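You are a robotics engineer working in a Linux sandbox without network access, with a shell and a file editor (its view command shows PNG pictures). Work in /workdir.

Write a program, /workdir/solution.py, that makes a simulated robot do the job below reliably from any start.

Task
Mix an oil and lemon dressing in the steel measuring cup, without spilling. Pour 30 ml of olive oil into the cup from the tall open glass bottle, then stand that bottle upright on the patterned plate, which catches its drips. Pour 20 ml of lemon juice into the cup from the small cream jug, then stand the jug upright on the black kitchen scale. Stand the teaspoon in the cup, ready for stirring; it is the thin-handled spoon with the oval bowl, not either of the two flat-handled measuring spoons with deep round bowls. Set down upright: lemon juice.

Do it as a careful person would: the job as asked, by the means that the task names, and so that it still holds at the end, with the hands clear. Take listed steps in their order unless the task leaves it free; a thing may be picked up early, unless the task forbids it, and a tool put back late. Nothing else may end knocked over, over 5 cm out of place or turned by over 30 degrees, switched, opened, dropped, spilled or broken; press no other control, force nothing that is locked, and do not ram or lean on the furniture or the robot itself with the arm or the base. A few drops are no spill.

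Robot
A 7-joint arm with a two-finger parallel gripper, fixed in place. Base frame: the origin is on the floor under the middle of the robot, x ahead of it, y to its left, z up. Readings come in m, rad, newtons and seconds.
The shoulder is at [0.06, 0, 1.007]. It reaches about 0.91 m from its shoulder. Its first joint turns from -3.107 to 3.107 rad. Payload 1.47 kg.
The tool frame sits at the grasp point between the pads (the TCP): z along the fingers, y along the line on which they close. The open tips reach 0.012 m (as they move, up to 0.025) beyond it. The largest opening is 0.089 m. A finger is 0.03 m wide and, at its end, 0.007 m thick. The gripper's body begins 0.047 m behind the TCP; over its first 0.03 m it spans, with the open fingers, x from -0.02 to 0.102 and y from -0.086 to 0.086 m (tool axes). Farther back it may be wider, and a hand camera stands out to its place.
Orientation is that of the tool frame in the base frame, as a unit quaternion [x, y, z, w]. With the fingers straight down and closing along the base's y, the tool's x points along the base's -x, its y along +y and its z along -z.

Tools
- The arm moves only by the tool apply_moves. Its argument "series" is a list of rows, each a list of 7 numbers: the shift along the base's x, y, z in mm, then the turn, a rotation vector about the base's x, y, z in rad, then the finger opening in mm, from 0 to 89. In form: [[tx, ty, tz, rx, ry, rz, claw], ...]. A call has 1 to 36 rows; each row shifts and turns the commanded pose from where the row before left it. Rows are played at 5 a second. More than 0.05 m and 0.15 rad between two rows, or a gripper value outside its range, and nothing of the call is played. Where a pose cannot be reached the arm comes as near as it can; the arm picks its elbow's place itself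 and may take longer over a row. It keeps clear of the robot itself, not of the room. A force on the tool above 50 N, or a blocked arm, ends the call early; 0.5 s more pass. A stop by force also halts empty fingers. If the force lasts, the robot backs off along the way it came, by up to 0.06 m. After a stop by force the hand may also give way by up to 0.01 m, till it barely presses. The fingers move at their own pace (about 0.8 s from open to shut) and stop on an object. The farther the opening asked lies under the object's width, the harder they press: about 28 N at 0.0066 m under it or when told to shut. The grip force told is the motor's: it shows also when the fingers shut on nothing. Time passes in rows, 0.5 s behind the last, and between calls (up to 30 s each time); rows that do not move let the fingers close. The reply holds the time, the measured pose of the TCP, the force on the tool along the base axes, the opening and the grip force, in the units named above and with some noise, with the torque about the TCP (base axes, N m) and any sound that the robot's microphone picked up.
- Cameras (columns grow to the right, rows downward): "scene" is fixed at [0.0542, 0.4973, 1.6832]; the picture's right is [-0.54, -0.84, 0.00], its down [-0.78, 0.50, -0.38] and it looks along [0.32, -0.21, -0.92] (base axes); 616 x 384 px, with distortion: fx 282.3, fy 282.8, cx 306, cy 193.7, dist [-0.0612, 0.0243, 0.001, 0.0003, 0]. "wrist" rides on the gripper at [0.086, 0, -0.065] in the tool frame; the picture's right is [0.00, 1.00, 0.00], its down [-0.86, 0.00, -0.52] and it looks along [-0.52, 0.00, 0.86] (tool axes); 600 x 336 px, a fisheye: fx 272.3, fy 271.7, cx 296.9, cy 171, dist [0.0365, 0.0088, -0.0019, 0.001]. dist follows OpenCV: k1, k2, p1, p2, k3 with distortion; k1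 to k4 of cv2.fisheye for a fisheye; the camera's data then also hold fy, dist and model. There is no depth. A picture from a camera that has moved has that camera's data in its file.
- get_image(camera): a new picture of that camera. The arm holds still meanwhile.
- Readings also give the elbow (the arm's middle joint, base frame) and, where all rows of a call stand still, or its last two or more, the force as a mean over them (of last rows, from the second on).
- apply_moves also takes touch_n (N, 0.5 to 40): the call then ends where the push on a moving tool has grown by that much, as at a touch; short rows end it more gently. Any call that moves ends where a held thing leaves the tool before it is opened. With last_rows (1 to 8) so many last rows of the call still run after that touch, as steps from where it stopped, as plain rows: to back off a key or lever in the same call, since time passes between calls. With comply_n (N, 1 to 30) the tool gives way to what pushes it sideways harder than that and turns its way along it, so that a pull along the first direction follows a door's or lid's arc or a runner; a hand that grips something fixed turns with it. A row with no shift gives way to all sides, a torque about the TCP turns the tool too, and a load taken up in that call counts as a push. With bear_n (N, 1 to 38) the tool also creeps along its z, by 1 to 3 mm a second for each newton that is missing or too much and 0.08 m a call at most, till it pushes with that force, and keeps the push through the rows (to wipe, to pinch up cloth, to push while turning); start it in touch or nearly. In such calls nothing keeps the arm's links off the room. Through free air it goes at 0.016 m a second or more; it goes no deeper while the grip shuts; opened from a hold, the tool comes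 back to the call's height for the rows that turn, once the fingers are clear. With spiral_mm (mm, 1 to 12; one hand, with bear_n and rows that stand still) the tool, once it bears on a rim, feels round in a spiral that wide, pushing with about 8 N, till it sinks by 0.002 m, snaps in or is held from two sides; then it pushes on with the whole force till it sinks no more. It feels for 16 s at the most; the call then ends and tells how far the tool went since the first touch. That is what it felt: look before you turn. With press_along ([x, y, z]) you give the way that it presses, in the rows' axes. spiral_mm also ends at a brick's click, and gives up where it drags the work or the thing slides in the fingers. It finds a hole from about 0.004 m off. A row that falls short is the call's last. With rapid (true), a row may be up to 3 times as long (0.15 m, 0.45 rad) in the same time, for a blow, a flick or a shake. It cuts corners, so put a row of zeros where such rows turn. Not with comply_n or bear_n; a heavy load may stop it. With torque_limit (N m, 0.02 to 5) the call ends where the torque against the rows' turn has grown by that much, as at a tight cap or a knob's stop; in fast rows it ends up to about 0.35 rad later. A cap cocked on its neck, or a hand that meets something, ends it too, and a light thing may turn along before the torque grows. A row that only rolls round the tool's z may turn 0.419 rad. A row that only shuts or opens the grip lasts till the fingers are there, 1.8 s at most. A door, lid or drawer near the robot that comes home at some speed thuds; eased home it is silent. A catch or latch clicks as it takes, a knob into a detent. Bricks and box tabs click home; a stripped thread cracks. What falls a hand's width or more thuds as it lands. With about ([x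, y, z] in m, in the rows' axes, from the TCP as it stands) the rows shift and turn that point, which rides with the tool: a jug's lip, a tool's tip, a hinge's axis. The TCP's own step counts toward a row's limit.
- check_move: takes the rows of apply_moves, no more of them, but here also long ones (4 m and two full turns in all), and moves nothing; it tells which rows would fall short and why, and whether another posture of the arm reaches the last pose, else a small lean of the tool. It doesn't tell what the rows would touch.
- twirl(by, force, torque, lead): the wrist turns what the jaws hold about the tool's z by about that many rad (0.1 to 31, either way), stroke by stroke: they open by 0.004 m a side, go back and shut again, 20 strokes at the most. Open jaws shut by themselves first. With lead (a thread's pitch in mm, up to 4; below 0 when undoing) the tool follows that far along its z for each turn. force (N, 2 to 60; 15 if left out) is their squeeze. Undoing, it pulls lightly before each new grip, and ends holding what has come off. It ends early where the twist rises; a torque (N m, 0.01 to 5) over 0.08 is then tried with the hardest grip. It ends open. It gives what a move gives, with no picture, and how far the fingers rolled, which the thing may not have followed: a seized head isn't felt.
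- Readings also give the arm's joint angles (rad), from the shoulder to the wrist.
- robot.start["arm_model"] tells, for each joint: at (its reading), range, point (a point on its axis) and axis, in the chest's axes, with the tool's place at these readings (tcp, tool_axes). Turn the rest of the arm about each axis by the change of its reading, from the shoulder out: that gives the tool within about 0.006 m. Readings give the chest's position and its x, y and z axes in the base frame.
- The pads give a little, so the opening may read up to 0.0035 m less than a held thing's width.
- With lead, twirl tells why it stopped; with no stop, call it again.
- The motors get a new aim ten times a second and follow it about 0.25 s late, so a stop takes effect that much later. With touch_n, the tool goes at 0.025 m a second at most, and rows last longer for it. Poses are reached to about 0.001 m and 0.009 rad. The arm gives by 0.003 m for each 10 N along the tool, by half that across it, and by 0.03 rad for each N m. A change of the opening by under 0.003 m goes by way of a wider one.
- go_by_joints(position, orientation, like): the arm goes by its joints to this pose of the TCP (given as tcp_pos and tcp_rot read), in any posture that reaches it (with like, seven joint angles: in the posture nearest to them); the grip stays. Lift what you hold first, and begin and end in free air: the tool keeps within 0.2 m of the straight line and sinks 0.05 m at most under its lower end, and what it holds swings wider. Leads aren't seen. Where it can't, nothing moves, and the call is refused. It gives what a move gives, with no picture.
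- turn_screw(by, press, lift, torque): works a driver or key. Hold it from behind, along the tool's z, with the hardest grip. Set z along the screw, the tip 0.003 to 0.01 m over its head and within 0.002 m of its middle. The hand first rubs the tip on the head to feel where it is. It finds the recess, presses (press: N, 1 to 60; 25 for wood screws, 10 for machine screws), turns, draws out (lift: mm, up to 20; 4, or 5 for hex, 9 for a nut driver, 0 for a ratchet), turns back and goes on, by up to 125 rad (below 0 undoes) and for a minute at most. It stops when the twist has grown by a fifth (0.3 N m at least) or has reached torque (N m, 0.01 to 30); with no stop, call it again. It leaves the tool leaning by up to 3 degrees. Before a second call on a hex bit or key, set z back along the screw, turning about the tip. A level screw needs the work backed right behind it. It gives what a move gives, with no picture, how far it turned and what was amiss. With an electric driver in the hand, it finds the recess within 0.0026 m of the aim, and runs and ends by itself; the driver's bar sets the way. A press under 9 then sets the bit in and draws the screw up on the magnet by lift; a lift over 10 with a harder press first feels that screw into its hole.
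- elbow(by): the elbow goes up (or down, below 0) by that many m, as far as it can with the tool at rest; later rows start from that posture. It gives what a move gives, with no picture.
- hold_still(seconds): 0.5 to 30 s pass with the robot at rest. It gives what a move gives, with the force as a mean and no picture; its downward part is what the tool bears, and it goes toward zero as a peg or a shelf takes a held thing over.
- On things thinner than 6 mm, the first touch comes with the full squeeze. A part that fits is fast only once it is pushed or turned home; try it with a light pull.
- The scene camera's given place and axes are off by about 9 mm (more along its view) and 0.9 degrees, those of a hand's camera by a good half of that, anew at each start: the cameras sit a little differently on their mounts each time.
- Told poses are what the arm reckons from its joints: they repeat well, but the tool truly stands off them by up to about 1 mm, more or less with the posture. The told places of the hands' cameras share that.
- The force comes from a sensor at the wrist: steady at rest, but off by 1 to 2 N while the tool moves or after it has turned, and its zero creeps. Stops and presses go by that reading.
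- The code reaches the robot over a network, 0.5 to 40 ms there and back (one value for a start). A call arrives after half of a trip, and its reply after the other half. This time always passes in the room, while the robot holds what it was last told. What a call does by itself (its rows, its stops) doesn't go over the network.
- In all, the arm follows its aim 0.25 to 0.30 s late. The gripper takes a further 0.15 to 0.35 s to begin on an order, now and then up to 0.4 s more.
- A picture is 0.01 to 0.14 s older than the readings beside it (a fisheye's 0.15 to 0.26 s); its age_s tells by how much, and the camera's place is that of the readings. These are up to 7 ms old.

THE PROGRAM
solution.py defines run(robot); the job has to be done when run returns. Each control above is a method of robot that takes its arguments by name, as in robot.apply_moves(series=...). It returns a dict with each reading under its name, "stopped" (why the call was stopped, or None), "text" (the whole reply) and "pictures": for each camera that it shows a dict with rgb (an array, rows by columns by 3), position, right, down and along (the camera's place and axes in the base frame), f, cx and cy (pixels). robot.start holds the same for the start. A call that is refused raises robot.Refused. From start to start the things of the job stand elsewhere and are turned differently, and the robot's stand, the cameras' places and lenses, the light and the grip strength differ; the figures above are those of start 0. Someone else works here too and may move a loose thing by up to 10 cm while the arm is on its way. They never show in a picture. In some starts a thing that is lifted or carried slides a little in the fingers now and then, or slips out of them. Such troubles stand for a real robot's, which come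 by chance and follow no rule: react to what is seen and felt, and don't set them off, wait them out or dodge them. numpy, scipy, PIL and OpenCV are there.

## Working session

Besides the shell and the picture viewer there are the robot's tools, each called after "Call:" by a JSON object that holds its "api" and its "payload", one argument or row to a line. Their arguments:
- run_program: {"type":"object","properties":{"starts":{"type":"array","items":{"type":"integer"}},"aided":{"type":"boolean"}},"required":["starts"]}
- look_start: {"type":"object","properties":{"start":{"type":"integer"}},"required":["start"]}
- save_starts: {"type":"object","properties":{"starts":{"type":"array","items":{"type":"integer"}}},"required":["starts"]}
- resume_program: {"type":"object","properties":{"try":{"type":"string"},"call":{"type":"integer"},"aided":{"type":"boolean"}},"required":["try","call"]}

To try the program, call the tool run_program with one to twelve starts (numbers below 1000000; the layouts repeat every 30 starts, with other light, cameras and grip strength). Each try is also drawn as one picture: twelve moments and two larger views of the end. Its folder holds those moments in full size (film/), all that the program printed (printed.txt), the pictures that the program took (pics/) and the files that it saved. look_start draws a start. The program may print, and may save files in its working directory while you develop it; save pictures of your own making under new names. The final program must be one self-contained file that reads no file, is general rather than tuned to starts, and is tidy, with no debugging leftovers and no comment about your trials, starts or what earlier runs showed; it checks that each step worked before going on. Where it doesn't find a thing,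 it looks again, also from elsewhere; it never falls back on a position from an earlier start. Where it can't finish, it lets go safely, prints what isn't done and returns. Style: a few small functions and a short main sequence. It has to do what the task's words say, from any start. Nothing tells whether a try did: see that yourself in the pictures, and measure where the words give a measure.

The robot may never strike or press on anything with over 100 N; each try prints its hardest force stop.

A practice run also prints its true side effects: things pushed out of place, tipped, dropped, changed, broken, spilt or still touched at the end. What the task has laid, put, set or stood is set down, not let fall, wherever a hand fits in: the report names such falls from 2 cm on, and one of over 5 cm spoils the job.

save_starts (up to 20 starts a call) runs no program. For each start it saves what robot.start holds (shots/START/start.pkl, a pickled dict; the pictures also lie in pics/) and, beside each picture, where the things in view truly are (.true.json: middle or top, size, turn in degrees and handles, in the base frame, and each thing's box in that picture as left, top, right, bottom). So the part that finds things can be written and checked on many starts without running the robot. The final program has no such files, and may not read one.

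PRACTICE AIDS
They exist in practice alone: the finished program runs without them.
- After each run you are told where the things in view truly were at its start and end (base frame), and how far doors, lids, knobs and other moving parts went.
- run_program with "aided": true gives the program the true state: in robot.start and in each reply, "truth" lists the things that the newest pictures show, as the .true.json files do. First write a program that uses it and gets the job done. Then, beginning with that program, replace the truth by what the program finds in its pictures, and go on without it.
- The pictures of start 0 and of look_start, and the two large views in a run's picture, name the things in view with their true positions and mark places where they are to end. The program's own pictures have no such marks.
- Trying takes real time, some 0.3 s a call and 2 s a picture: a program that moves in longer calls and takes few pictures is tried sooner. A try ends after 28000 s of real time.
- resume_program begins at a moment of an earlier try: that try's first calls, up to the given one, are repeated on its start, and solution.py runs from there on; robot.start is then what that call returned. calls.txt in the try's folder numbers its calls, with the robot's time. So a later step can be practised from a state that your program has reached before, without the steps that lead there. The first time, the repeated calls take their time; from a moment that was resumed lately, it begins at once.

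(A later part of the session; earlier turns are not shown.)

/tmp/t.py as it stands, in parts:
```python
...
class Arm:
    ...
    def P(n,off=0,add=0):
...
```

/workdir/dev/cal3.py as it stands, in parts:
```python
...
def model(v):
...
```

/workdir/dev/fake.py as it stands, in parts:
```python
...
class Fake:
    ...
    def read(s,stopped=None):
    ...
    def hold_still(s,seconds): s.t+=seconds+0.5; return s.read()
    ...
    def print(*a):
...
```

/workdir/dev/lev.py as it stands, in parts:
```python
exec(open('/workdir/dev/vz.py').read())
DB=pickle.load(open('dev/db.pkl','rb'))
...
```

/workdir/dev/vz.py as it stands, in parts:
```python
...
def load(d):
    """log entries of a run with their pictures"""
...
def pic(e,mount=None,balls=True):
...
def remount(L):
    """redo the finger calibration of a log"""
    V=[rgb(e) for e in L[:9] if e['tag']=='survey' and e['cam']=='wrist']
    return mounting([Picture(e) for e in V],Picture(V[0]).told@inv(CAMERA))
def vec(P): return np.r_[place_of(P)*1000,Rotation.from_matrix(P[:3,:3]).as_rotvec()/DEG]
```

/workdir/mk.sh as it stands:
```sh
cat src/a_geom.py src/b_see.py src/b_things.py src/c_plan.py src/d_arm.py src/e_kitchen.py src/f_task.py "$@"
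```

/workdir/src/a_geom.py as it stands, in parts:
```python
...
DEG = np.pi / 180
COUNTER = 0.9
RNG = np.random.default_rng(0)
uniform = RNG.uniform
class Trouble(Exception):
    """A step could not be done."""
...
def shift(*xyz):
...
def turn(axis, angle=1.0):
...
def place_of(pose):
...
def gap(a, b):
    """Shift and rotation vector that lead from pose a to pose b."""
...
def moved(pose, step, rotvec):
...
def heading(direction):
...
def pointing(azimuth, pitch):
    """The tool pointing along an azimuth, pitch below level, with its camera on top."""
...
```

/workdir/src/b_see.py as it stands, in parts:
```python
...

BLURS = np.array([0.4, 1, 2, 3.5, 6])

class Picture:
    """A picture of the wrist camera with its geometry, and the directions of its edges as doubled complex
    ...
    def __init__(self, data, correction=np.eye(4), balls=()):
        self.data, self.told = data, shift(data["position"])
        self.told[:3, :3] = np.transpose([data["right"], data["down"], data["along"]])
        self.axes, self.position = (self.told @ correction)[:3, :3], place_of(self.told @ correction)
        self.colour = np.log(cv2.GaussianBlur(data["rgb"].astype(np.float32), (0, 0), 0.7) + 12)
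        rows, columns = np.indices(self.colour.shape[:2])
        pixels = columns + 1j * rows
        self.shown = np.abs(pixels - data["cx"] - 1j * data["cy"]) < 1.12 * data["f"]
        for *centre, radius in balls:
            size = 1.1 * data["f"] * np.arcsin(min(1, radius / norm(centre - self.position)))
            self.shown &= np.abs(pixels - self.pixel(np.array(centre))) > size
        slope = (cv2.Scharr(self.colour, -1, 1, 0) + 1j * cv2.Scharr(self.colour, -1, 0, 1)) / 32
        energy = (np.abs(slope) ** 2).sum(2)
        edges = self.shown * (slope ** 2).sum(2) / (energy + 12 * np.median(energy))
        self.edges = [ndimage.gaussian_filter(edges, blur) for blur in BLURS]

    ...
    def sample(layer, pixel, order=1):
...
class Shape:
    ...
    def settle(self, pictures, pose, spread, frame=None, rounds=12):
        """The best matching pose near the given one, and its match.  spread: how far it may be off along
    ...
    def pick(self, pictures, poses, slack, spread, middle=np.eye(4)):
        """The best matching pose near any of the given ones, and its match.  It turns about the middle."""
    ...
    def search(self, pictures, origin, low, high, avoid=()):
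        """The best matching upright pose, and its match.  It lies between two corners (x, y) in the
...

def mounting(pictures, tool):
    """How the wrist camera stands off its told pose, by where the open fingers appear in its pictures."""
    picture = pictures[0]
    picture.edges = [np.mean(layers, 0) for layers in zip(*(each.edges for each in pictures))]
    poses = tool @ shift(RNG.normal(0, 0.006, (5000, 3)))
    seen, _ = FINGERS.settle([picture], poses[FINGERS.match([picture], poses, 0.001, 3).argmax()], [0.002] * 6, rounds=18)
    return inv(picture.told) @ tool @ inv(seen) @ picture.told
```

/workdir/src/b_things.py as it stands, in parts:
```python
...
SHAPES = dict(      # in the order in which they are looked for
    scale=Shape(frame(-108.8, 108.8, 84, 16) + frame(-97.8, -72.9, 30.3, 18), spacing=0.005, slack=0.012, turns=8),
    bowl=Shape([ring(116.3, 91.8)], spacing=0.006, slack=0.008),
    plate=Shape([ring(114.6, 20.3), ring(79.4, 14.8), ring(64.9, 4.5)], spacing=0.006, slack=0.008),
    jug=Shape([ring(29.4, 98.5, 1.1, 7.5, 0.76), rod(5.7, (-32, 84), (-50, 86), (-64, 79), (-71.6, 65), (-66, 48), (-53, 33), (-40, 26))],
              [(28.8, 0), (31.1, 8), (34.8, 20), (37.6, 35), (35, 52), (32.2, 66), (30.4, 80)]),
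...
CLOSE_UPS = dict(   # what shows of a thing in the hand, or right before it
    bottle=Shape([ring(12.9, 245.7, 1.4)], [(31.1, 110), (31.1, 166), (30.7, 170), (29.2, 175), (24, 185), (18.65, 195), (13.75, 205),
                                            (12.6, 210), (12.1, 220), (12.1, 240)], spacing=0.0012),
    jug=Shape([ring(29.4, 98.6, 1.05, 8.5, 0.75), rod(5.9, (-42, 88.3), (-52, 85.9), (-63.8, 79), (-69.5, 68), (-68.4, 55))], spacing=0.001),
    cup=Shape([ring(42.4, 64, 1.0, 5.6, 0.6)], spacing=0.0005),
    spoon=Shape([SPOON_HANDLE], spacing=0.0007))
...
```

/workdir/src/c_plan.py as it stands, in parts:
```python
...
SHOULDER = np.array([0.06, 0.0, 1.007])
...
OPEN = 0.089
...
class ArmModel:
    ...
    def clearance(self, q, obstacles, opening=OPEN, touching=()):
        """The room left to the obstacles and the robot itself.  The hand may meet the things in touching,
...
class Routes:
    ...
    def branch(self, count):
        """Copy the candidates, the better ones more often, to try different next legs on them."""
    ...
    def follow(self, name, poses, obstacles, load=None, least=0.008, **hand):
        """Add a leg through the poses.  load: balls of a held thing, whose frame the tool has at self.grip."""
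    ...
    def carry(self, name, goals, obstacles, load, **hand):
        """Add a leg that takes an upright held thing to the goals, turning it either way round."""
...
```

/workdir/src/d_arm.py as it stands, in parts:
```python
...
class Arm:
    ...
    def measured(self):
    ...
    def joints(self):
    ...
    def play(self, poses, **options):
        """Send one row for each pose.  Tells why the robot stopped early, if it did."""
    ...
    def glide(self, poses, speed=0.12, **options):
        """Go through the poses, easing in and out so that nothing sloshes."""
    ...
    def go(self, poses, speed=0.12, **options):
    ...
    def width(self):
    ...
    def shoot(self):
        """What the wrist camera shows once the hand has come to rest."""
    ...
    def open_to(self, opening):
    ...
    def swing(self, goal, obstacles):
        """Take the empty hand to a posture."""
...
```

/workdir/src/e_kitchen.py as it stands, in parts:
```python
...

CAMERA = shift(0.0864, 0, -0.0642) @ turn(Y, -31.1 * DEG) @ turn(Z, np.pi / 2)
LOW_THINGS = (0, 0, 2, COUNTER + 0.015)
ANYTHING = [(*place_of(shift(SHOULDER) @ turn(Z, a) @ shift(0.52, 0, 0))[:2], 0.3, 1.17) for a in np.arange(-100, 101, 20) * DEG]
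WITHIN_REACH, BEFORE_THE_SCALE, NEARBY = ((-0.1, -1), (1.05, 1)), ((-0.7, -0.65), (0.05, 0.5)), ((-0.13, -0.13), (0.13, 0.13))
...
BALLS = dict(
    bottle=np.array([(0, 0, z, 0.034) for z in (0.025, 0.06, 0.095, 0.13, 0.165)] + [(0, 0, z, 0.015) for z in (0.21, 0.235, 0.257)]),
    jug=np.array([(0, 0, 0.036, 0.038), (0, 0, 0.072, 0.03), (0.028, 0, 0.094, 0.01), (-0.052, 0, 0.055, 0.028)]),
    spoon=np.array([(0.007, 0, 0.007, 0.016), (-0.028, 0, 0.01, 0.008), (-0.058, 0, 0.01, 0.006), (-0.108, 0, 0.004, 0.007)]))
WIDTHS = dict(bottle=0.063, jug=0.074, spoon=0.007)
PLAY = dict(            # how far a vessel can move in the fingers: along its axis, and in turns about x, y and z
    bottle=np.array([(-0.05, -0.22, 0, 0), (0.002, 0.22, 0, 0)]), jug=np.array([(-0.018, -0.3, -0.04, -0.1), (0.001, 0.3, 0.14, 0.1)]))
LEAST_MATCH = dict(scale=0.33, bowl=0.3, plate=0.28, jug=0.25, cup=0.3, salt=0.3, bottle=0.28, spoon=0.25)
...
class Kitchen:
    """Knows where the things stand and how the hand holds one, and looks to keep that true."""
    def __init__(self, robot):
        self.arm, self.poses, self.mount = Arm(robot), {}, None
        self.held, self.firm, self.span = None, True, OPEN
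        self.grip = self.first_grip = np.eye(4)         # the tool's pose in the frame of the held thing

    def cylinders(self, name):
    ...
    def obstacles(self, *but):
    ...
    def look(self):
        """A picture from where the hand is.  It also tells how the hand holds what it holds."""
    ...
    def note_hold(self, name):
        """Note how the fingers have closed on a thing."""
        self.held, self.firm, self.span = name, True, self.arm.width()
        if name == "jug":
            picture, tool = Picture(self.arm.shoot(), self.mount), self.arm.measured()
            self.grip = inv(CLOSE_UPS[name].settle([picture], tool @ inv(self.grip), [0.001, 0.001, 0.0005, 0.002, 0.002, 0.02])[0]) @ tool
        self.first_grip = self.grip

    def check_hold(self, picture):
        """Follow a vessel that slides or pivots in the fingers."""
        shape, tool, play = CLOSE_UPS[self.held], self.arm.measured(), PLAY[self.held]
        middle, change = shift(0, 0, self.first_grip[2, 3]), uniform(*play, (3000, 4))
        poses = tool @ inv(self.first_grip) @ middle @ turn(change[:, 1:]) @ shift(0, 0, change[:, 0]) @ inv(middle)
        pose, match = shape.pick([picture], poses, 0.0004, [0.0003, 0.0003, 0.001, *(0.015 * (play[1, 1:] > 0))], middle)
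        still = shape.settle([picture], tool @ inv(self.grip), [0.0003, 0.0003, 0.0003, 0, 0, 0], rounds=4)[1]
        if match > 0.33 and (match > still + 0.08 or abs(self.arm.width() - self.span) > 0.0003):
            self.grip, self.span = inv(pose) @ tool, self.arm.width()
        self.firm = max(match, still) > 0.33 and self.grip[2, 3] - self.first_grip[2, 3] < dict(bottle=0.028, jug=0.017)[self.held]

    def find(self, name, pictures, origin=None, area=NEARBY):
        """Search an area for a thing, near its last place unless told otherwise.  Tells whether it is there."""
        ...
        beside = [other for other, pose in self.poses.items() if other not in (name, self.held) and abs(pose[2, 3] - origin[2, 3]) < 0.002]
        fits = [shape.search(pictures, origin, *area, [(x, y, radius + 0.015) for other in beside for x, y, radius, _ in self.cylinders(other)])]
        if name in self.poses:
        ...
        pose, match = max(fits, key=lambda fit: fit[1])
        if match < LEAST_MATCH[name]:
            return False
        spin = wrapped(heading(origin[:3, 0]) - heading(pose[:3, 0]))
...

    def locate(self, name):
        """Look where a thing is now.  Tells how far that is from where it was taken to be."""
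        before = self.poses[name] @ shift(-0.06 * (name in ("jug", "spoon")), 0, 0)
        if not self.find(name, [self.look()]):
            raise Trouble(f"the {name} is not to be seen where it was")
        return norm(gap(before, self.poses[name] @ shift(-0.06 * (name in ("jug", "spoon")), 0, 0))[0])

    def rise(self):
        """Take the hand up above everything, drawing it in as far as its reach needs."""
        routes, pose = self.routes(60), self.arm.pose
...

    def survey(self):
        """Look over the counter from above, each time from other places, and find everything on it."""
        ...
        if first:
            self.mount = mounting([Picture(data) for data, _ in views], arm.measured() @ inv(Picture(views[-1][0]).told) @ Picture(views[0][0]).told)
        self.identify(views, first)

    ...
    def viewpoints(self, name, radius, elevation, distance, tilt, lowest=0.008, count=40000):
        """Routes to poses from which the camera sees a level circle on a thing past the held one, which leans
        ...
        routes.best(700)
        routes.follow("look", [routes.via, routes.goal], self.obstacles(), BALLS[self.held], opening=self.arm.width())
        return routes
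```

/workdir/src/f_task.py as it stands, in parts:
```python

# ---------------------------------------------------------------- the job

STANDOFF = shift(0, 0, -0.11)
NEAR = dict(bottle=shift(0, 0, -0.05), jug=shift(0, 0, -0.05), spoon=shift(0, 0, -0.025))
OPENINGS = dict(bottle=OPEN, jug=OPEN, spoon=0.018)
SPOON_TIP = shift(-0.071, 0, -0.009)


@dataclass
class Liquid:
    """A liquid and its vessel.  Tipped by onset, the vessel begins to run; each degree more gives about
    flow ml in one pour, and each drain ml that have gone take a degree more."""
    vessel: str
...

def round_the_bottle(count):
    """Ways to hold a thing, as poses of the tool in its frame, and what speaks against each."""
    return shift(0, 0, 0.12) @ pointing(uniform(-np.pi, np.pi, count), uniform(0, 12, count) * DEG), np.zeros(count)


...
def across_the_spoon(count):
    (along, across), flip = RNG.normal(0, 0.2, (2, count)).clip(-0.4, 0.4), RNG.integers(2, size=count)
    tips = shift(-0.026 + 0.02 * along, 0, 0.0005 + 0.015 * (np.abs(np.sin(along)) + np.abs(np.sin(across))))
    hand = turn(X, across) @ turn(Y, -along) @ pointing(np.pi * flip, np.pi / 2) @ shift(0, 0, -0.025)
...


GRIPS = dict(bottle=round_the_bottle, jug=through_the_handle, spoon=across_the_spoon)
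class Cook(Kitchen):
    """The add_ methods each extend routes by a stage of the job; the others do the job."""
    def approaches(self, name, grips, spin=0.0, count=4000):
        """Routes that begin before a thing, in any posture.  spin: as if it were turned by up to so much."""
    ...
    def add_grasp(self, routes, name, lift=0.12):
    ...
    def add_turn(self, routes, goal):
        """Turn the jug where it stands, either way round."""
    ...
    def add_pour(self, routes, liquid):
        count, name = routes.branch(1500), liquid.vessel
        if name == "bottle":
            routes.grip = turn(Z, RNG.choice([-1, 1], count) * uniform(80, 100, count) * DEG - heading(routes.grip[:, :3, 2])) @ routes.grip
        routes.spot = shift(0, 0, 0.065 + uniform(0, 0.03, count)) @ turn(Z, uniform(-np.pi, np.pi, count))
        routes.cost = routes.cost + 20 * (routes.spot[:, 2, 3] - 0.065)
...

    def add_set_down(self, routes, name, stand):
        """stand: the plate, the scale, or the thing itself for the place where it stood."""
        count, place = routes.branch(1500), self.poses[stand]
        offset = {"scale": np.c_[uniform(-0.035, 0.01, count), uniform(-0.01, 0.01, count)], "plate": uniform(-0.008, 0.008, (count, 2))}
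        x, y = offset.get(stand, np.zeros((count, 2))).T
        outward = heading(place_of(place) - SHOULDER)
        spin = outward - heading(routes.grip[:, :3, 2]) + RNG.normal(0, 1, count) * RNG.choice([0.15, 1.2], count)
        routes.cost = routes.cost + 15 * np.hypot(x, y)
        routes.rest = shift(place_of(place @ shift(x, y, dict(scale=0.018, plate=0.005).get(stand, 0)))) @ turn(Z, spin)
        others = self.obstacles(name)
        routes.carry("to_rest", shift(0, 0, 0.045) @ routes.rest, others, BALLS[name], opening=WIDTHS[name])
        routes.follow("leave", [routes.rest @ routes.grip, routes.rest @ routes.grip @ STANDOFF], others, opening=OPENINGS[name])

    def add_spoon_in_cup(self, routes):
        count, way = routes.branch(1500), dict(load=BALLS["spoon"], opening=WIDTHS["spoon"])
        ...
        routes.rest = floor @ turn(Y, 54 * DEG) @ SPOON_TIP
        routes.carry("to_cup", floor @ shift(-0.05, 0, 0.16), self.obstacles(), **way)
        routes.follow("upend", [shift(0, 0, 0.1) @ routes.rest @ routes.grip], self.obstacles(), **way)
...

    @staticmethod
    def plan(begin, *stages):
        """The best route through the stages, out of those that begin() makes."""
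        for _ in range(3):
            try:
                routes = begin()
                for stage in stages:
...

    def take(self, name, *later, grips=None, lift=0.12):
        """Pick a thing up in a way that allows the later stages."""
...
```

```bash
cd /workdir && python3 - <<'E'
s=open('src/b_see.py').read()
s=s.replace('''BLURS = np.array''','''CAMERA = shift(0.0864, 0, -0.0642) @ turn(Y, -31.1 * DEG) @ turn(Z, np.pi / 2)
BLURS = np.array''')
s=s.replace('''        self.axes, self.position = (self.told''','''        self.tool = self.told @ inv(CAMERA)
        self.axes, self.position = (self.told''')
s=s.replace('def mounting(pictures, tool):','def mounting(pictures):').replace('    picture = pictures[0]\n','    picture, tool = pictures[0], pictures[0].tool\n')
open('src/b_see.py','w').write(s)
s=open('src/e_kitchen.py').read()
s=s.replace('CAMERA = shift(0.0864, 0, -0.0642) @ turn(Y, -31.1 * DEG) @ turn(Z, np.pi / 2)\n','')
s=s.replace(", arm.measured() @ inv(Picture(views[-1][0]).told) @ Picture(views[0][0]).told)",")")
s=s.replace('''            picture, tool = Picture(self.arm.shoot(), self.mount), self.arm.measured()
            self.grip = inv(CLOSE_UPS[name].settle([picture], tool @ inv(self.grip), [0.001, 0.001, 0.0005, 0.002, 0.002, 0.02])[0]) @ tool
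''','''            picture = Picture(self.arm.shoot(), self.mount)
            pose, _ = CLOSE_UPS[name].settle([picture], picture.tool @ inv(self.grip), [0.001, 0.001, 0.0005, 0.002, 0.002, 0.02])
            self.grip = inv(pose) @ picture.tool
''')
s=s.replace("CLOSE_UPS[self.held], self.arm.measured(), PLAY","CLOSE_UPS[self.held], picture.tool, PLAY")
s=s.replace("self.obstacles(), BALLS[self.held], opening=self.arm.width())","self.obstacles(), BALLS.get(self.held), opening=self.arm.width())")
open('src/e_kitchen.py','w').write(s)
s=open('dev/vz.py').read()
s=s.replace("mounting([Picture(e) for e in V],Picture(V[0]).told@inv(CAMERA))","mounting([Picture(e) for e in V])")
open('dev/vz.py','w').write(s)
old=open('src/f_task.py').read()
open('src/e_liquid.py','w').write('''

# ---------------------------------------------------------------- the level in the cup, and how much has been poured

FLOOR, TAPER = 0.0265, 0.2206       # the cup's inner radius at its floor, and how that grows with the height
HEIGHTS = np.arange(-0.008, 0.034, 0.0001)


def depth(ml):
    return (np.cbrt(FLOOR ** 3 + 3e-6 * TAPER * ml / np.pi) - FLOOR) / TAPER


def read_level(picture, cup):
    """The height at which the green of the oil ends on the cup's far wall, and how yellow it is below that.
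    In an empty cup: the height of the floor's edge, and 0."""
    angle, height = np.meshgrid(heading(cup - picture.position) + np.linspace(-0.9, 0.9, 60), HEIGHTS)
    radius = FLOOR + TAPER * (height - 0.0015)
    pixel = picture.pixel(cup + np.dstack([radius * np.cos(angle), radius * np.sin(angle), height]))
    red, green, blue = (picture.sample(picture.colour[..., k], pixel) for k in range(3))
    fading, brightening = ndimage.gaussian_filter1d([red - green, red + green + blue], 6, axis=1, order=1)
    line = fading.mean(1).argmax()
    if fading[line].mean() < 0.0006:
        return HEIGHTS[np.tanh(33 * brightening[HEIGHTS < 0.008]).mean(1).argmax()], 0
    yellow = (green - blue).mean(1)
    return HEIGHTS[line], yellow[max(0, line - 90):max(1, line - 50)].mean() - yellow[line:][-60:].mean()


@dataclass
class Liquid:
    """A liquid, its vessel, and a cloud of guesses at what has been poured.  Tilts are in degrees."""
    vessel: str
    amount: float       # ml to pour
    before: float       # ml that are in the cup by then
    lip: tuple          # in the vessel's frame
    tall: float         # how far the vessel hangs below its lip
    poised: float       # a tilt at which nothing runs
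    onset: float        # about where it begins to run, give or take the doubt
    doubt: float
    steepest: float
    flow: float         # ml in one pour for each degree beyond the onset
    drain: float        # ml that put the onset off by a degree
    most: float         # ml in one pour
    faint: float        # ml that may not show yet
    jump: float         # how the line on the wall moves as soon as they do

    def __post_init__(self, count=5000):
        self.poured, self.zero, self.onsets = np.zeros(count), np.zeros(count), np.full(count, self.onset)
        self.flows, self.jumps = self.flow * RNG.lognormal(0, 0.15, count), RNG.normal(self.jump, 0.0004, count)
        self.pours, self.shows, self.plain = 0, False, 0
        self.unsettle()

    def tipped(self, spot, degrees):
        """The vessel's pose with its lip over the spot, as low as its body allows."""
        height = max(0.02, self.tall * np.cos(degrees * DEG))
        return spot @ shift(0, 0, height) @ turn(Y, degrees * DEG) @ shift(-np.array(self.lip))

    def missing(self):
        return self.amount - self.poured.mean()

    def unsettle(self, part=1.0):
        self.onsets = self.onsets + part * self.doubt * RNG.standard_t(4, len(self.onsets))

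    def gain(self, degrees):
        return self.flows * np.maximum(0, degrees - self.onsets - self.poured / self.drain)

    def next_tilt(self):
        """The tilt that comes nearest to the amount, rather under it than over."""
        degrees = np.arange(self.poised, self.steepest, 0.05)
        gains = self.gain(degrees[:, None] + RNG.normal(0, 0.15, len(self.poured)))
        over = gains - self.missing()
        loss = np.where(over > 0, 4 * over, -over).mean(1) + 1e3 * (np.percentile(gains, 90, axis=1) > self.most)
        return degrees[len(loss) - 1 - loss[::-1].argmin()]

    def line(self):
        return self.zero + depth(self.before + self.poured) + self.jumps * self.shows

    def tare(self, height, yellow):
        """Take this reading, from a new place, as that of what is in the cup now."""
        self.zero, self.plain = self.zero + height - self.line() + RNG.normal(0, 0.0002, len(self.zero)), yellow

    def account(self, degrees, height, yellow):
        """Add a pour at this tilt to the guesses, and keep those that agree with the reading after it."""
        self.unsettle(0.12)
        self.poured = self.poured + self.gain(degrees) * RNG.lognormal(0, 0.08, len(self.poured))
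        self.pours, self.shows = self.pours + 1, self.shows or yellow > self.plain + 0.06
        if self.shows:
            weight = (1 + ((self.line() - height) / 0.0006) ** 2) ** -2.5 * (0.01 + (self.poured > 0))
        else:
            weight = (1 + (self.poured / self.faint) ** 2) ** -2.5
        kept = RNG.choice(len(weight), len(weight), p=weight / weight.sum())
        vars(self).update({name: rows[kept] for name, rows in vars(self).items() if isinstance(rows, np.ndarray)})
''')
a=old.index('def round_the_bottle'); b=old.index('    def take(self')
mid=old[a:b]
mid=mid.replace("pointing(uniform(-np.pi, np.pi, count), uniform(0, 12, count) * DEG)","pointing(np.pi / 2 * RNG.choice([-1, 1], count), uniform(0, 12, count) * DEG)")
mid=mid.replace("shift(-0.026 + 0.02 * along","shift(-0.074 + 0.02 * along")
mid=mid.replace('''        if name == "bottle":
            routes.grip = turn(Z, RNG.choice([-1, 1], count) * uniform(80, 100, count) * DEG - heading(routes.grip[:, :3, 2])) @ routes.grip
''','')
a=mid.index('    def add_set_down'); b=mid.index('    def add_spoon_in_cup')
mid=mid[:a]+'''    def add_set_down(self, routes, name, stand):
        """stand: the plate, the scale, or the thing itself for the place where it stood."""
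        count = routes.branch(1500)
        place, leeway = STANDS.get(stand, ((0, 0, 0), (0, 0, 0)))
        aside = uniform(-1, 1, (count, 3)) * leeway
        place = place_of(self.poses[stand] @ shift(place + aside))
        spin = heading(place - SHOULDER) - heading(routes.grip[:, :3, 2]) + RNG.normal(0, 1, count) * RNG.choice([0.15, 1.2], count)
        routes.rest, routes.cost = shift(place) @ turn(Z, spin), routes.cost + 15 * norm(aside, axis=1)
        others = self.obstacles(name)
        routes.carry("to_rest", shift(0, 0, 0.045) @ routes.rest, others, BALLS[name], opening=WIDTHS[name])
        down = routes.rest @ routes.grip
        routes.follow("leave", [down, down @ STANDOFF], others[name == "spoon":], least=0.003, opening=OPENINGS[name])

'''+mid[b:]
mid=mid.replace("floor @ shift(-0.05, 0, 0.16)","floor @ shift(-0.002, 0, 0.16)")
head='''

# ---------------------------------------------------------------- the job

STANDOFF = shift(0, 0, -0.11)
NEAR = dict(bottle=shift(0, 0, -0.055), jug=shift(0, 0, -0.055), spoon=shift(0, 0, -0.03))
OPENINGS = dict(bottle=OPEN, jug=OPEN, spoon=0.018)
STANDS = dict(scale=((0.01, 0, 0.018), (0.025, 0.01, 0)), plate=((0, 0, 0.005), (0.008, 0.008, 0)))    # place and leeway
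SPOON_TIP = shift(-0.0233, 0, -0.009)


'''
tail='''    def line_up(self, name, aside, stages):
        """Bring the open fingers close to a thing, looking on the way whether it is still there."""
        def from_here():
            routes = self.routes()
            routes.thing, routes.aside = self.poses[name][None], aside
            return routes

        arm = self.arm
        for _ in range(5):
            self.locate(name)
            route = self.plan(from_here, *stages)
            astray = norm(gap(arm.pose, route.before[0, 0])[0])
            arm.go(route.before[0])
            if astray < 0.015:
                arm.opening = OPENINGS[name]
                arm.go(route.grasp[0, :1], 0.06)
                if self.locate(name) < 0.01:
                    return route
                arm.go(route.before[0])
        raise Trouble(f"the {name} does not stay in its place")

    def take(self, name, *later, grips=None, lift=0.12):
        """Pick a thing up in a way that allows the later stages."""
        arm, stages = self.arm, [lambda routes: self.add_grasp(routes, name, lift), *later]
        route = self.plan(lambda: self.approaches(name, grips or GRIPS[name], np.pi * (name == "bottle")), *stages)
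        arm.swing(route.first[0], self.obstacles())
        self.poses[name], self.grip = route.thing[0], route.first_grip[0]
        route = self.line_up(name, route.aside, stages)
        goal = self.poses[name] @ self.grip
        if name == "spoon":     # the fingertips have to be right on the counter
            arm.go([goal @ shift(0, 0, -0.008)], 0.04)
            arm.glide([goal @ shift(0, 0, 0.004)], 0.006, touch_n=2.5)
            arm.play([shift(0, 0, 0.0005) @ arm.pose])
        else:
            arm.go([goal], 0.025, touch_n=8)
        arm.open_to(0)
        if not 0.4 * WIDTHS[name] < arm.width() < WIDTHS[name] + 0.007:
            raise Trouble(f"the fingers did not close on the {name}")
        self.note_hold(name)
        arm.go(route.lift[0], 0.08)
        self.look()

    def find_again(self, name, radius, *later):
        """Look at a thing past the held one, from a safe height and if need be from several places."""
        def views():
            return self.viewpoints(name, radius, (35, 80), (0.22, 0.5), 20, 0.085)

        arm = self.arm
        for _ in range(3):
            try:
                way, back = self.plan(views, *later).look[0], []
            except Trouble:
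                way = self.plan(views).look[0]
                back = [way[0], arm.pose]
            arm.go(way)
            found = self.find(name, [self.look()])
            if back:
                arm.go(back)
            if found:
                return
        raise Trouble(f"the {name} is not to be seen where it was")

    def turn_jug(self, *later):
        """Turn the jug so that the hand can get at it from the side."""
        goal = self.plan(lambda: self.approaches("jug", through_the_handle, np.pi), lambda routes: self.add_grasp(routes, "jug"), *later).thing[0]
        self.take("jug", lambda routes: self.add_turn(routes, goal), grips=over_the_rim, lift=0.012)
        goal = shift(place_of(self.poses["jug"]) - place_of(goal)) @ goal
        self.arm.go(self.plan(self.routes, lambda routes: self.add_turn(routes, goal)).to_rest[0])
        self.look()
        self.let_down(goal, 0.012)

    def pick_up(self, name, *later):
        if name == "jug":
            try:
                self.plan(lambda: self.approaches(name, through_the_handle), lambda routes: self.add_grasp(routes, name), *later, tries=1)
            except Trouble:
                self.turn_jug(*later)
        self.take(name, *later)

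    def pour(self, liquid, stand):
        arm, name = self.arm, liquid.vessel
        stages = lambda routes: self.add_pour(routes, liquid), lambda routes: self.add_set_down(routes, name, stand)
        self.pick_up(name, *stages)
        for _ in range(4):
            self.watch(liquid)
            self.find_again("cup", 60, *stages)
            route = self.plan(self.routes, *stages)
            arm.go([*route.to_cup[0], *route.poise[0]])
            try:
                self.dose(liquid, route.spot[0])
            finally:
                arm.go(route.unpoise[0])
            if liquid.missing() < 0.8:
                return
        raise Trouble("the cup does not stay in its place")

    def watch(self, liquid):
        """A picture, by which a vessel that has slid is poured from with more care, or not at all."""
        grip, picture = self.grip, self.look()
        if self.grip is not grip:
            liquid.unsettle()
        return picture

    def dose(self, liquid, spot):
        """Pour a little at a time and read the level in between, till the amount is in or the cup has moved."""
        arm, poised, cup, leaned = self.arm, self.arm.pose, self.poses["cup"], None
        via, view = self.plan(lambda: self.viewpoints("cup", 44, (47, 58), (0.11, 0.25), liquid.poised + 4, 0.014)).look[0]
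        while True:
            arm.go([via, view])
            grip, picture = self.grip, self.watch(liquid)
            seen, match = CLOSE_UPS["cup"].settle([picture], cup, [0.003, 0.003, 0, 0, 0, 0.03], rounds=16)
            arm.go([via, poised])
            if match < 0.4 or norm(gap(cup, seen)[0]) > (0.002 if leaned else 0.01):
                if leaned:
                    liquid.account(leaned)
                return
            if leaned:
                liquid.account(leaned, *read_level(picture, place_of(cup)))
                liquid.unsettle(self.grip is not grip)
            else:
                cup = self.poses["cup"] = seen
                liquid.tare(*read_level(picture, place_of(cup)))
            if liquid.missing() < 0.8:
                return
            if liquid.pours > 20:
                raise Trouble(f"too little comes out of the {self.held}")
            leaned = self.tip(liquid, shift((place_of(cup) - place_of(spot)) * (1, 1, 0)) @ spot)
            arm.go([poised])

    def tip(self, liquid, spot):
        """One small pour.  Tells how far the vessel truly leaned."""
        arm = self.arm
        arm.go([liquid.tipped(spot, liquid.next_tilt() - 8) @ self.grip])
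        self.watch(liquid)
        if not self.firm:
            raise Trouble(f"the {self.held} has slid too far in the fingers")
        degrees = liquid.next_tilt()
        way = [liquid.tipped(spot, degrees - less) @ self.grip for less in (8, 4, 0)]
        arm.go(way[:-1])
        arm.go(way[-1:], 0.02)
        arm.reading = arm.robot.hold_still(seconds=1.0)
        leaned = np.arccos((arm.measured() @ inv(self.grip))[2, 2]) / DEG
        arm.go(way[-2::-1])
        return leaned

    def set_down(self, name, stand):
        """Stand a thing on the plate or the scale, or else back where it stood."""
        def stage(routes):
            self.add_set_down(routes, name, stand)

        if not self.held:
            self.pick_up(name, stage)
        if stand != name:
            self.find_again(stand, 100, stage)
        for _ in range(4):
            route = self.plan(self.routes, stage)
            self.arm.go(route.to_rest[0])
            if stand == name:
                self.look()
            if stand == name or self.locate(stand) < 0.01:
                return self.let_down(route.rest[0], 0.04)
        raise Trouble(f"the {stand} does not stay in its place")

    def let_down(self, rest, height):
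        """Lower the held thing from a height until it stands, let go of it and see that it stays."""
        arm, name, above = self.arm, self.held, shift(0, 0, height) @ rest @ self.grip
        arm.go([above], 0.05)
        touched = arm.glide([shift(0, 0, -height - 0.012) @ above], 0.012, touch_n=3)
        self.look()
        step, rotvec = gap(rest, arm.measured() @ inv(self.grip))
        if not touched or step[2] > 0.009 or norm(rotvec[:2]) > 10 * DEG:
            arm.go([above], 0.05)
            raise Trouble(f"the {name} does not stand")
        self.poses[name], self.held = rest, None
        arm.open_to(OPENINGS[name])
        down = shift(0, 0, 0.001) @ arm.pose
        arm.go([down @ NEAR[name]], 0.04)
        arm.go([down @ STANDOFF])
        if self.locate(name) > 0.03:
            raise Trouble(f"the {name} did not stay where it was put")

    def stand_spoon(self):
        arm = self.arm
        self.take("spoon", self.add_spoon_in_cup)
        self.find_again("cup", 60, self.add_spoon_in_cup)
        route = self.plan(self.routes, self.add_spoon_in_cup)
        arm.go([*route.to_cup[0], *route.upend[0]], 0.18)
        arm.go([shift(0, 0, 0.03) @ route.leave[0, 0]], 0.06)
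        arm.glide([route.leave[0, 0]], 0.02, touch_n=3)
        self.look()
        self.held = None
        arm.open_to(0.03)
        arm.go([arm.pose @ STANDOFF], 0.08)
        arm.open_to(OPEN)
        self.rise()
        if not any(self.spoon_in_cup() for _ in range(3)):
            raise Trouble("the spoon is not to be seen in the cup")

    def spoon_in_cup(self, count=20000):
        """Look whether a handle leans on the rim."""
        self.arm.go(self.plan(lambda: self.viewpoints("cup", 90, (50, 90), (0.25, 0.4), 180, 0.13)).look[0])
        picture = self.look()
        tips = turn(Z, uniform(-np.pi, np.pi, count)) @ shift(uniform((0, -0.012, 0.002), (0.028, 0.012, 0.012), (count, 3)))
        if not self.find("cup", [picture]):
            return False
        poses = shift(place_of(self.poses["cup"])) @ tips @ turn(Y, uniform(38, 58, count) * DEG) @ SPOON_TIP
        return CLOSE_UPS["spoon"].pick([picture], poses, 0.001, [0.001, 0.001, 0.001, 0, 0.01, 0.01])[1] > 0.4

    def let_go(self):
        """Put back what the hand holds, and take it up out of the way."""
        arm = self.arm
        if self.held and arm.width() > 0.4 * WIDTHS[self.held]:
            self.set_down(self.held, self.held)
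        self.held = None
        if arm.model.clearance(arm.joints()[None], self.obstacles())[0] < 0.01:
            arm.open_to(max(arm.opening, min(OPEN, arm.width() * 1.5 + 0.01)))
            arm.glide([arm.pose @ STANDOFF], 0.05)
        self.rise()
        arm.open_to(OPEN)

    def attempt(self, step, *arguments):
        """Do a step.  Whenever it goes wrong, let go, look over everything anew and begin it again."""
        for tries in range(6):
            try:
                if tries or not self.poses:
                    self.let_go()
                    self.survey()
                step(*arguments)
                return True
            except Trouble as trouble:
                print(f"Trouble: {trouble}.")
        return False

    def finish(self):
        """Leave the hand empty and clear, if need be by lowering what it holds where it is."""
        for _ in range(2):
            try:
                return self.let_go()
            except Trouble:
                if self.held:
                    self.arm.glide([shift(0, 0, COUNTER - self.arm.pose[2, 3]) @ self.arm.pose], 0.025, touch_n=4)
                    self.arm.open_to(OPENINGS[self.held])
                    self.arm.glide([self.arm.pose @ STANDOFF], 0.05)
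                    self.held = None


def run(robot):
    cook = Cook(robot)
    oil = Liquid("bottle", amount=30, before=0, lip=(0.015, 0, 0.268), tall=0.27, poised=62, onset=83.5, doubt=0.5, steepest=89,
                 flow=7.4, drain=31, most=13, faint=4, jump=0.0005)
    juice = Liquid("jug", amount=20, before=30, lip=(0.033, 0, 0.1), tall=0.085, poised=45, onset=65.7, doubt=1.0, steepest=80,
                   flow=2.2, drain=2.4, most=10, faint=1, jump=-0.002)
    steps = [("pour the oil", cook.pour, oil, "plate"),
             ("stand the bottle on the plate", cook.set_down, "bottle", "plate"),
             ("pour the lemon juice", cook.pour, juice, "scale"),
             ("stand the jug on the scale", cook.set_down, "jug", "scale"),
             ("stand the teaspoon in the cup", cook.stand_spoon)]
    while steps and cook.attempt(*steps[0][1:]):
        steps.pop(0)
    cook.finish()
    print(f"Poured about {oil.poured.mean():.0f} ml of oil and {juice.poured.mean():.0f} ml of lemon juice.")
    if steps:
        print("Not done: " + "; ".join(step[0] for step in steps) + ".")
'''
mid=mid.replace("def plan(begin, *stages):","def plan(begin, *stages, tries=3):").replace("        for _ in range(3):\n            try:\n                routes = begin()","        for _ in range(tries):\n            try:\n                routes = begin()")
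open('src/f_task.py','w').write(head+mid+tail)
s=open('src/e_liquid.py').read()
s=s.replace('def account(self, degrees, height, yellow):','def account(self, degrees, height=None, yellow=0):').replace('''        if self.shows:
            weight''','''        if height is None:
            return
        if self.shows:
            weight''')
open('src/e_liquid.py','w').write(s)
E
echo 'cat src/a_geom.py src/b_see.py src/b_things.py src/c_plan.py src/d_arm.py src/e_kitchen.py src/e_liquid.py src/f_task.py "$@"' > mk.sh
sh mk.sh > /tmp/full.py && python3 -c "exec(open('/tmp/full.py').read())" && wc -l /tmp/full.py
cat > dev/t_loc.py <<'E'
# locate on single logged pictures: true match / error, best false match
exec(open('/workdir/dev/vz.py').read()); exec(open('src/d_arm.py').read()); exec(open('src/e_kitchen.py').read())
exec(sys.argv[1])
DB=pickle.load(open('dev/db.pkl','rb'))
def cases(d):
    L=DB[d]; last=None; nxt=None
    for i,e in enumerate(L):
        if e['cam']!='wrist': continue
        t=e['tag']; later=[x['held'] for x in L[i:] if x['held']]
        if e['held']: last=e['held']
        if t.endswith('take') and not e['held']:
            n='spoon' if 'spoon' in t else later[0] if later else None
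            if n: yield ('near ' if L[i-1]['tag']==t and abs(norm(gap(L[i-1]['pose'],e['pose'])[0])-.07)<.035 else 'off ')+n,n,e
        elif t.endswith('find_again'):
            n='cup' if not t.startswith('set_down') else dict(bottle='plate',jug='scale')[e['held']]; yield 'again '+n,n,e
        elif t=='set_down' and e['held']: n=dict(bottle='plate',jug='scale')[e['held']]; yield 'over '+n,n,e
        elif t in('set_down','set_down/let_down') and not e['held']: yield 'after '+last,last,e
R={}
for d in DB:
    if d[:3] not in sys.argv[2]: continue
    for key,n,e in cases(d):
        if len(sys.argv)>3 and not any(k in key for k in sys.argv[3].split(',')): continue
        p=pic(e); T=e['true'][n]; k=Kitchen.__new__(Kitchen); k.held=e['held']; k.poses={m:P for m,P in e['true'].items()}
        o=shift(*(uniform(-.07,.07,2)),0)@T
        beside=[m for m,P in k.poses.items() if m not in(n,k.held) and abs(P[2,3]-T[2,3])<.002]; av=[(x,y,r+.015) for m in beside for x,y,r,_ in k.cylinders(m)]
        t=time.time(); P,m=SHAPES[n].search([p],o,*NEARBY,av); t=time.time()-t; v=vec(inv(T)@P)
        Q,ms=SHAPES[n].settle([p],T,[.003,.003,0,0,0,.04]); w=vec(inv(T)@Q)
        try: mf=SHAPES[n].search([p],o,*NEARBY,av+[(*T[:2,3],.04)])[1]
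        except Exception: mf=0
        ang=abs(v[5]) if n in('jug','spoon','cup') else 0
        R.setdefault(key,[]).append((m,ms,mf,norm(v[:2]),ang,norm(w[:2]),t))
        if norm(v[:2])>7 or ang>7 or m<LEAST_MATCH[n]+.05: print('  ',d,key,'m %.2f settle %.2f false %.2f'%(m,ms,mf),v.round(),w.round(),e['file'][-14:])
        e.pop('rgb')
for k,r in R.items():
    r=np.array(r); print('%-13s n %2d match %.2f..%.2f false<%.2f err med %.1f max %.1f ang %.1f settle-err max %.1f t %.1f'%(k,len(r),r[:,:2].max(1).min(),r[:,0].max(),r[:,2].max(),np.median(r[:,3]),r[:,3].max(),r[:,4].max(),r[:,5].max(),r[:,6].mean()))
E
export OMP_NUM_THREADS=1; (timeout 550 python3 dev/t_loc.py "" 009 > /tmp/a.txt 2>&1 &  timeout 550 python3 dev/t_loc.py "" 010,011 > /tmp/b.txt 2>&1; wait); cat /tmp/a.txt /tmp/b.txt
```

```text
1197 /tmp/full.py
   009_start2 again cup m 0.48 settle 0.48 false 0.25 [ 2. -1.  0.  0.  0. 95.] [ 1. -1.  0.  0.  0. -1.] /035_wrist.png
   009_start22 after bottle m 0.53 settle 0.53 false 0.42 [   8.    0.   -0.   -0.   -0. -135.] [7. 0. 0. 0. 0. 0.] /082_wrist.png
   009_start22 after jug m 0.32 settle 0.19 false 0.32 [-32.   2.   0.   0.   0. -48.] [ 2. 22.  0.  0.  0. -1.] /161_wrist.png
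   009_start3 again cup m 0.49 settle 0.44 false 0.44 [ -0.  -1.   0.   0.   0. 162.] [-2.  0.  0.  0.  0. -2.] /035_wrist.png
   009_start4 off bottle m 0.52 settle 0.56 false 0.40 [ 8. -1.  0.  0.  0. 26.] [-2.  0.  0.  0.  0.  0.] /021_wrist.png
   009_start9 again cup m 0.61 settle 0.50 false 0.62 [ 72. -65.   0.   0.   0. 108.] [ 1. -0.  0.  0.  0. -2.] /032_wrist.png
   009_start9 after jug m 0.37 settle 0.14 false 0.31 [-15. -22.   0.   0.   0.  11.] [-13. -12.   0.   0.   0.   6.] /163_wrist.png
off bottle    n 12 match 0.51..0.67 false<0.48 err med 1.6 max 8.5 ang 0.0 settle-err max 5.7 t 0.5
again cup     n 26 match 0.44..0.75 false<0.62 err med 2.0 max 97.0 ang 162.1 settle-err max 5.0 t 0.5
again plate   n 12 match 0.47..0.76 false<0.25 err med 3.6 max 6.0 ang 0.0 settle-err max 6.0 t 0.5
after bottle  n 10 match 0.42..0.65 false<0.44 err med 2.7 max 8.1 ang 0.0 settle-err max 7.4 t 0.5
off jug       n 11 match 0.41..0.64 false<0.36 err med 1.1 max 2.1 ang 1.8 settle-err max 2.0 t 0.5
again scale   n  9 match 0.76..0.85 false<0.69 err med 1.2 max 2.8 ang 0.0 settle-err max 2.8 t 0.9
after jug     n  9 match 0.32..0.72 false<0.40 err med 0.8 max 32.1 ang 47.8 settle-err max 22.2 t 0.5
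off spoon     n  8 match 0.64..0.73 false<0.35 err med 1.3 max 2.3 ang 0.6 settle-err max 4.0 t 0.5
   010_start1 again cup m 0.53 settle 0.53 false 0.25 [ 2.  1. -0.  0.  0. -7.] [3. 1. 0. 0. 0. 1.] /035_wrist.png
   010_start13 off jug m 0.54 settle 0.47 false 0.26 [   0.   -1.   -0.   -0.   -0. -172.] [ 0. -1.  0.  0.  0. -1.] /026_wrist.png
   010_start13 near jug m 0.47 settle 0.40 false 0.16 [  0.  -1.   0.   0.   0. 165.] [-0. -0.  0.  0.  0.  1.] /030_wrist.png
   010_start15 near jug m 0.46 settle 0.44 false 0.22 [   4.    4.    0.   -0.   -0. -177.] [-0.  0.  0.  0.  0.  1.] /026_wrist.png
   010_start22 near jug m 0.37 settle 0.35 false 0.40 [  1.   1.   0.   0.   0. 176.] [-0. -0.  0.  0.  0. -1.] /028_wrist.png
   010_start27 near jug m 0.57 settle 0.53 false 0.30 [   2.   -0.   -0.   -0.   -0. -120.] [ 3. -0.  0.  0.  0.  0.] /028_wrist.png
   010_start5 off spoon m 0.40 settle 0.42 false 0.35 [-2. -9.  0.  0.  0. -6.] [-6. -7.  0.  0.  0. -5.] /103_wrist.png
   011_start1 over scale m 0.36 settle 0.02 false 0.36 [  57.  -46.    0.   -0.   -0. -104.] [ 6. -0.  0.  0.  0. -2.] /083_wrist.png
   011_start15 over scale m 0.25 settle 0.05 false 0.25 [116. -42.   0.   0.   0.   0.] [-6. -4.  0.  0.  0. -1.] /100_wrist.png
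   011_start22 over scale m 0.28 settle 0.05 false 0.23 [  56.    7.    0.   -0.   -0. -100.] [ 1. -6.  0.  0.  0.  1.] /111_wrist.png
   011_start27 over scale m 0.30 settle 0.02 false 0.30 [ 55. -33.   0.   0.   0.  49.] [ 1. -0.  0.  0.  0.  1.] /110_wrist.png
   011_start3 over scale m 0.30 settle 0.04 false 0.30 [ -5. 157.   0.   0.   0.  94.] [-0.  2.  0.  0.  0.  1.] /081_wrist.png
   011_start4 over scale m 0.28 settle 0.02 false 0.28 [63. 34.  0.  0.  0. 86.] [ 5. -8.  0.  0.  0. -4.] /108_wrist.png
   011_start5 over scale m 0.23 settle 0.01 false 0.23 [ 51. -25.   0.   0.   0. 170.] [-1. -3.  0.  0.  0. -3.] /084_wrist.png
   011_start7 over scale m 0.21 settle 0.05 false 0.21 [  59.  -20.    0.   -0.   -0. -117.] [ 3. -2.  0.  0.  0. -2.] /084_wrist.png
   011_start9 over scale m 0.28 settle 0.05 false 0.28 [  54.  -16.    0.   -0.   -0. -143.] [ 4. -4.  0.  0.  0.  1.] /083_wrist.png
off jug       n 26 match 0.40..0.73 false<0.40 err med 1.7 max 3.9 ang 172.4 settle-err max 3.9 t 0.5
near jug      n 26 match 0.37..0.68 false<0.53 err med 1.8 max 5.6 ang 176.5 settle-err max 3.1 t 0.5
again cup     n 22 match 0.39..0.66 false<0.41 err med 2.0 max 3.8 ang 7.3 settle-err max 3.7 t 0.5
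again scale   n 18 match 0.63..0.91 false<0.53 err med 2.3 max 3.7 ang 0.0 settle-err max 4.1 t 0.9
after jug     n 13 match 0.62..0.82 false<0.42 err med 2.2 max 3.9 ang 1.3 settle-err max 3.7 t 0.5
off spoon     n  5 match 0.42..0.72 false<0.35 err med 2.5 max 9.0 ang 6.1 settle-err max 8.9 t 0.5
near spoon    n  3 match 0.61..0.68 false<0.32 err med 1.5 max 3.2 ang 1.0 settle-err max 3.2 t 0.5
over scale    n  9 match 0.21..0.36 false<0.36 err med 64.4 max 157.1 ang 0.0 settle-err max 9.0 t 0.8
```

```bash
cd /workdir && python3 - <<'E'
s=open('src/e_kitchen.py').read()
s=s.replace('''        if name == "jug":
            picture = Picture(self.arm.shoot(), self.mount)
            pose, _ = CLOSE_UPS[name].settle([picture], picture.tool @ inv(self.grip), [0.001, 0.001, 0.0005, 0.002, 0.002, 0.02])
''','''        if name in PLAY:
            picture, spread = Picture(self.arm.shoot(), self.mount), [0.001, 0.002, 0.0005, 0.002, 0.002, 0.02 * (name == "jug")]
            pose, _ = CLOSE_UPS[name].settle([picture], picture.tool @ inv(self.grip), spread)
''')
a=s.index('        fits = [shape.search'); b=s.index('        if match < LEAST')
s=s[:a]+'''        avoid = [(x, y, radius + 0.015) for other in beside for x, y, radius, _ in self.cylinders(other)]
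        pose, match = shape.search(pictures, origin, *area, avoid)
        if name in self.poses:
            unmoved = shape.settle(pictures, self.poses[name], [0.003, 0.003, 0, 0, 0, 0.04])
            pose, match = unmoved if unmoved[1] > 0.85 * match else (pose, match)
'''+s[b:]
a=s.index('        before = self.poses[name] @ shift(-0.06'); b=s.index('    def rise')
s=s[:a]+'''        before = self.poses[name]
        if not self.find(name, [self.look()]):
            raise Trouble(f"the {name} is not to be seen where it was")
        step, rotvec = gap(before, self.poses[name])
        return max(norm(step), 0.05 * norm(rotvec))

'''+s[b:]
open('src/e_kitchen.py','w').write(s)
s=open('src/f_task.py').read()
a=s.index('    def set_down'); b=s.index('    def let_down')
s=s[:a]+'''    def set_down(self, name, stand):
        """Stand a vessel on the plate or the scale, and see from above that it is well on it."""
        def stage(routes):
            self.add_set_down(routes, name, stand)

        if not self.held:
            self.pick_up(name, stage)
        self.find_again(stand, 100, stage)
        self.put(stand)
        self.rise()
        self.find_again(stand, 100)
        if norm(gap(self.poses[stand] @ shift(STANDS[stand][0]), self.poses[name])[0]) > 0.04:
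            raise Trouble(f"the {name} is not in the middle of the {stand}")

    def put(self, stand):
        """Put the held thing on a stand, or back where it stood if that is its own name."""
        route = self.plan(self.routes, lambda routes: self.add_set_down(routes, self.held, stand))
        self.arm.go(route.to_rest[0])
        self.look()
        self.let_down(route.rest[0], 0.04)

'''+s[b:]
s=s.replace("self.set_down(self.held, self.held)","self.put(self.held)")
s=s.replace("self.viewpoints(name, radius, (35, 80), (0.22, 0.5), 20, 0.085)","self.viewpoints(name, radius, (35, 80), (0.22, 0.5), 20 if self.held else 180, 0.085)")
s=s.replace('''            self.watch(liquid)
            self.find_again("cup", 60, *stages)
''','''            self.find_again("cup", 60, *stages)
            if not self.firm:
                raise Trouble(f"the {name} has slid too far in the fingers")
''')
s=s.replace('''        """A picture, by which a vessel that has slid is poured from with more care, or not at all."""
        grip, picture = self.grip, self.look()
        if self.grip is not grip:
            liquid.unsettle()
        return picture
''','''        """A picture, after which a vessel that has moved in the fingers is poured from with more care."""
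        picture = self.look()
        liquid.unsettle(self.grip is not liquid.grip)
        liquid.grip = self.grip
        return picture
''')
open('src/f_task.py','w').write(s)
E
grep -n "liquid.grip\|def watch" src/*.py
```

```text
src/f_task.py:209:    def watch(self, liquid):
src/f_task.py:212:        liquid.unsettle(self.grip is not liquid.grip)
src/f_task.py:213:        liquid.grip = self.grip
```

```bash
cd /workdir && python3 - <<'E'
s=open('src/f_task.py').read()
a=s.index('    def watch'); b=s.index('    def dose')
s=s[:a]+s[b:]
s=s.replace("grip, picture = self.grip, self.watch(liquid)","picture = self.look()")
s=s.replace("liquid.account(leaned)\n","liquid.account(leaned, self.slides)\n")
s=s.replace('''                liquid.account(leaned, *read_level(picture, place_of(cup)))
                liquid.unsettle(self.grip is not grip)
''','''                liquid.account(leaned, self.slides, *read_level(picture, place_of(cup)))
''')
s=s.replace("liquid.next_tilt() - 8","liquid.next_tilt(self.slides) - 8").replace("degrees = liquid.next_tilt()","degrees = liquid.next_tilt(self.slides)").replace("        self.watch(liquid)\n","        self.look()\n")
open('src/f_task.py','w').write(s)
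s=open('src/e_liquid.py').read()
s=s.replace('''        self.pours, self.shows, self.plain = 0, False, 0
        self.unsettle()
''','''        self.pours, self.slides, self.shows, self.plain = 0, 0, False, 0
''')
s=s.replace("def unsettle(self, part=1.0):","def unsettle(self, part):")
s=s.replace('''    def next_tilt(self):
        """The tilt that comes nearest to the amount, rather under it than over."""
''','''    def next_tilt(self, slides):
        """The tilt that comes nearest to the amount, rather under it than over.  slides counts the times
        that the vessel was grasped or moved in the fingers, each of which puts the onset in doubt."""
        self.unsettle(np.sqrt(slides - self.slides))
        self.slides = slides
''')
s=s.replace("def account(self, degrees, height=None","def account(self, degrees, slides, height=None").replace("self.unsettle(0.12)","self.unsettle(1 if slides > self.slides else 0.12)")
open('src/e_liquid.py','w').write(s)
s=open('src/e_kitchen.py').read()
s=s.replace("self.held, self.firm, self.span = None, True, OPEN","self.held, self.firm, self.span, self.slides = None, True, OPEN, 0")
s=s.replace("self.held, self.firm, self.span = name, True, self.arm.width()","self.held, self.firm, self.span, self.slides = name, True, self.arm.width(), 1")
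s=s.replace("self.grip, self.span = inv(pose) @ tool, self.arm.width()","self.grip, self.span, self.slides = inv(pose) @ tool, self.arm.width(), self.slides + 1")
open('src/e_kitchen.py','w').write(s)
E
echo
```

```text
(no output)
```

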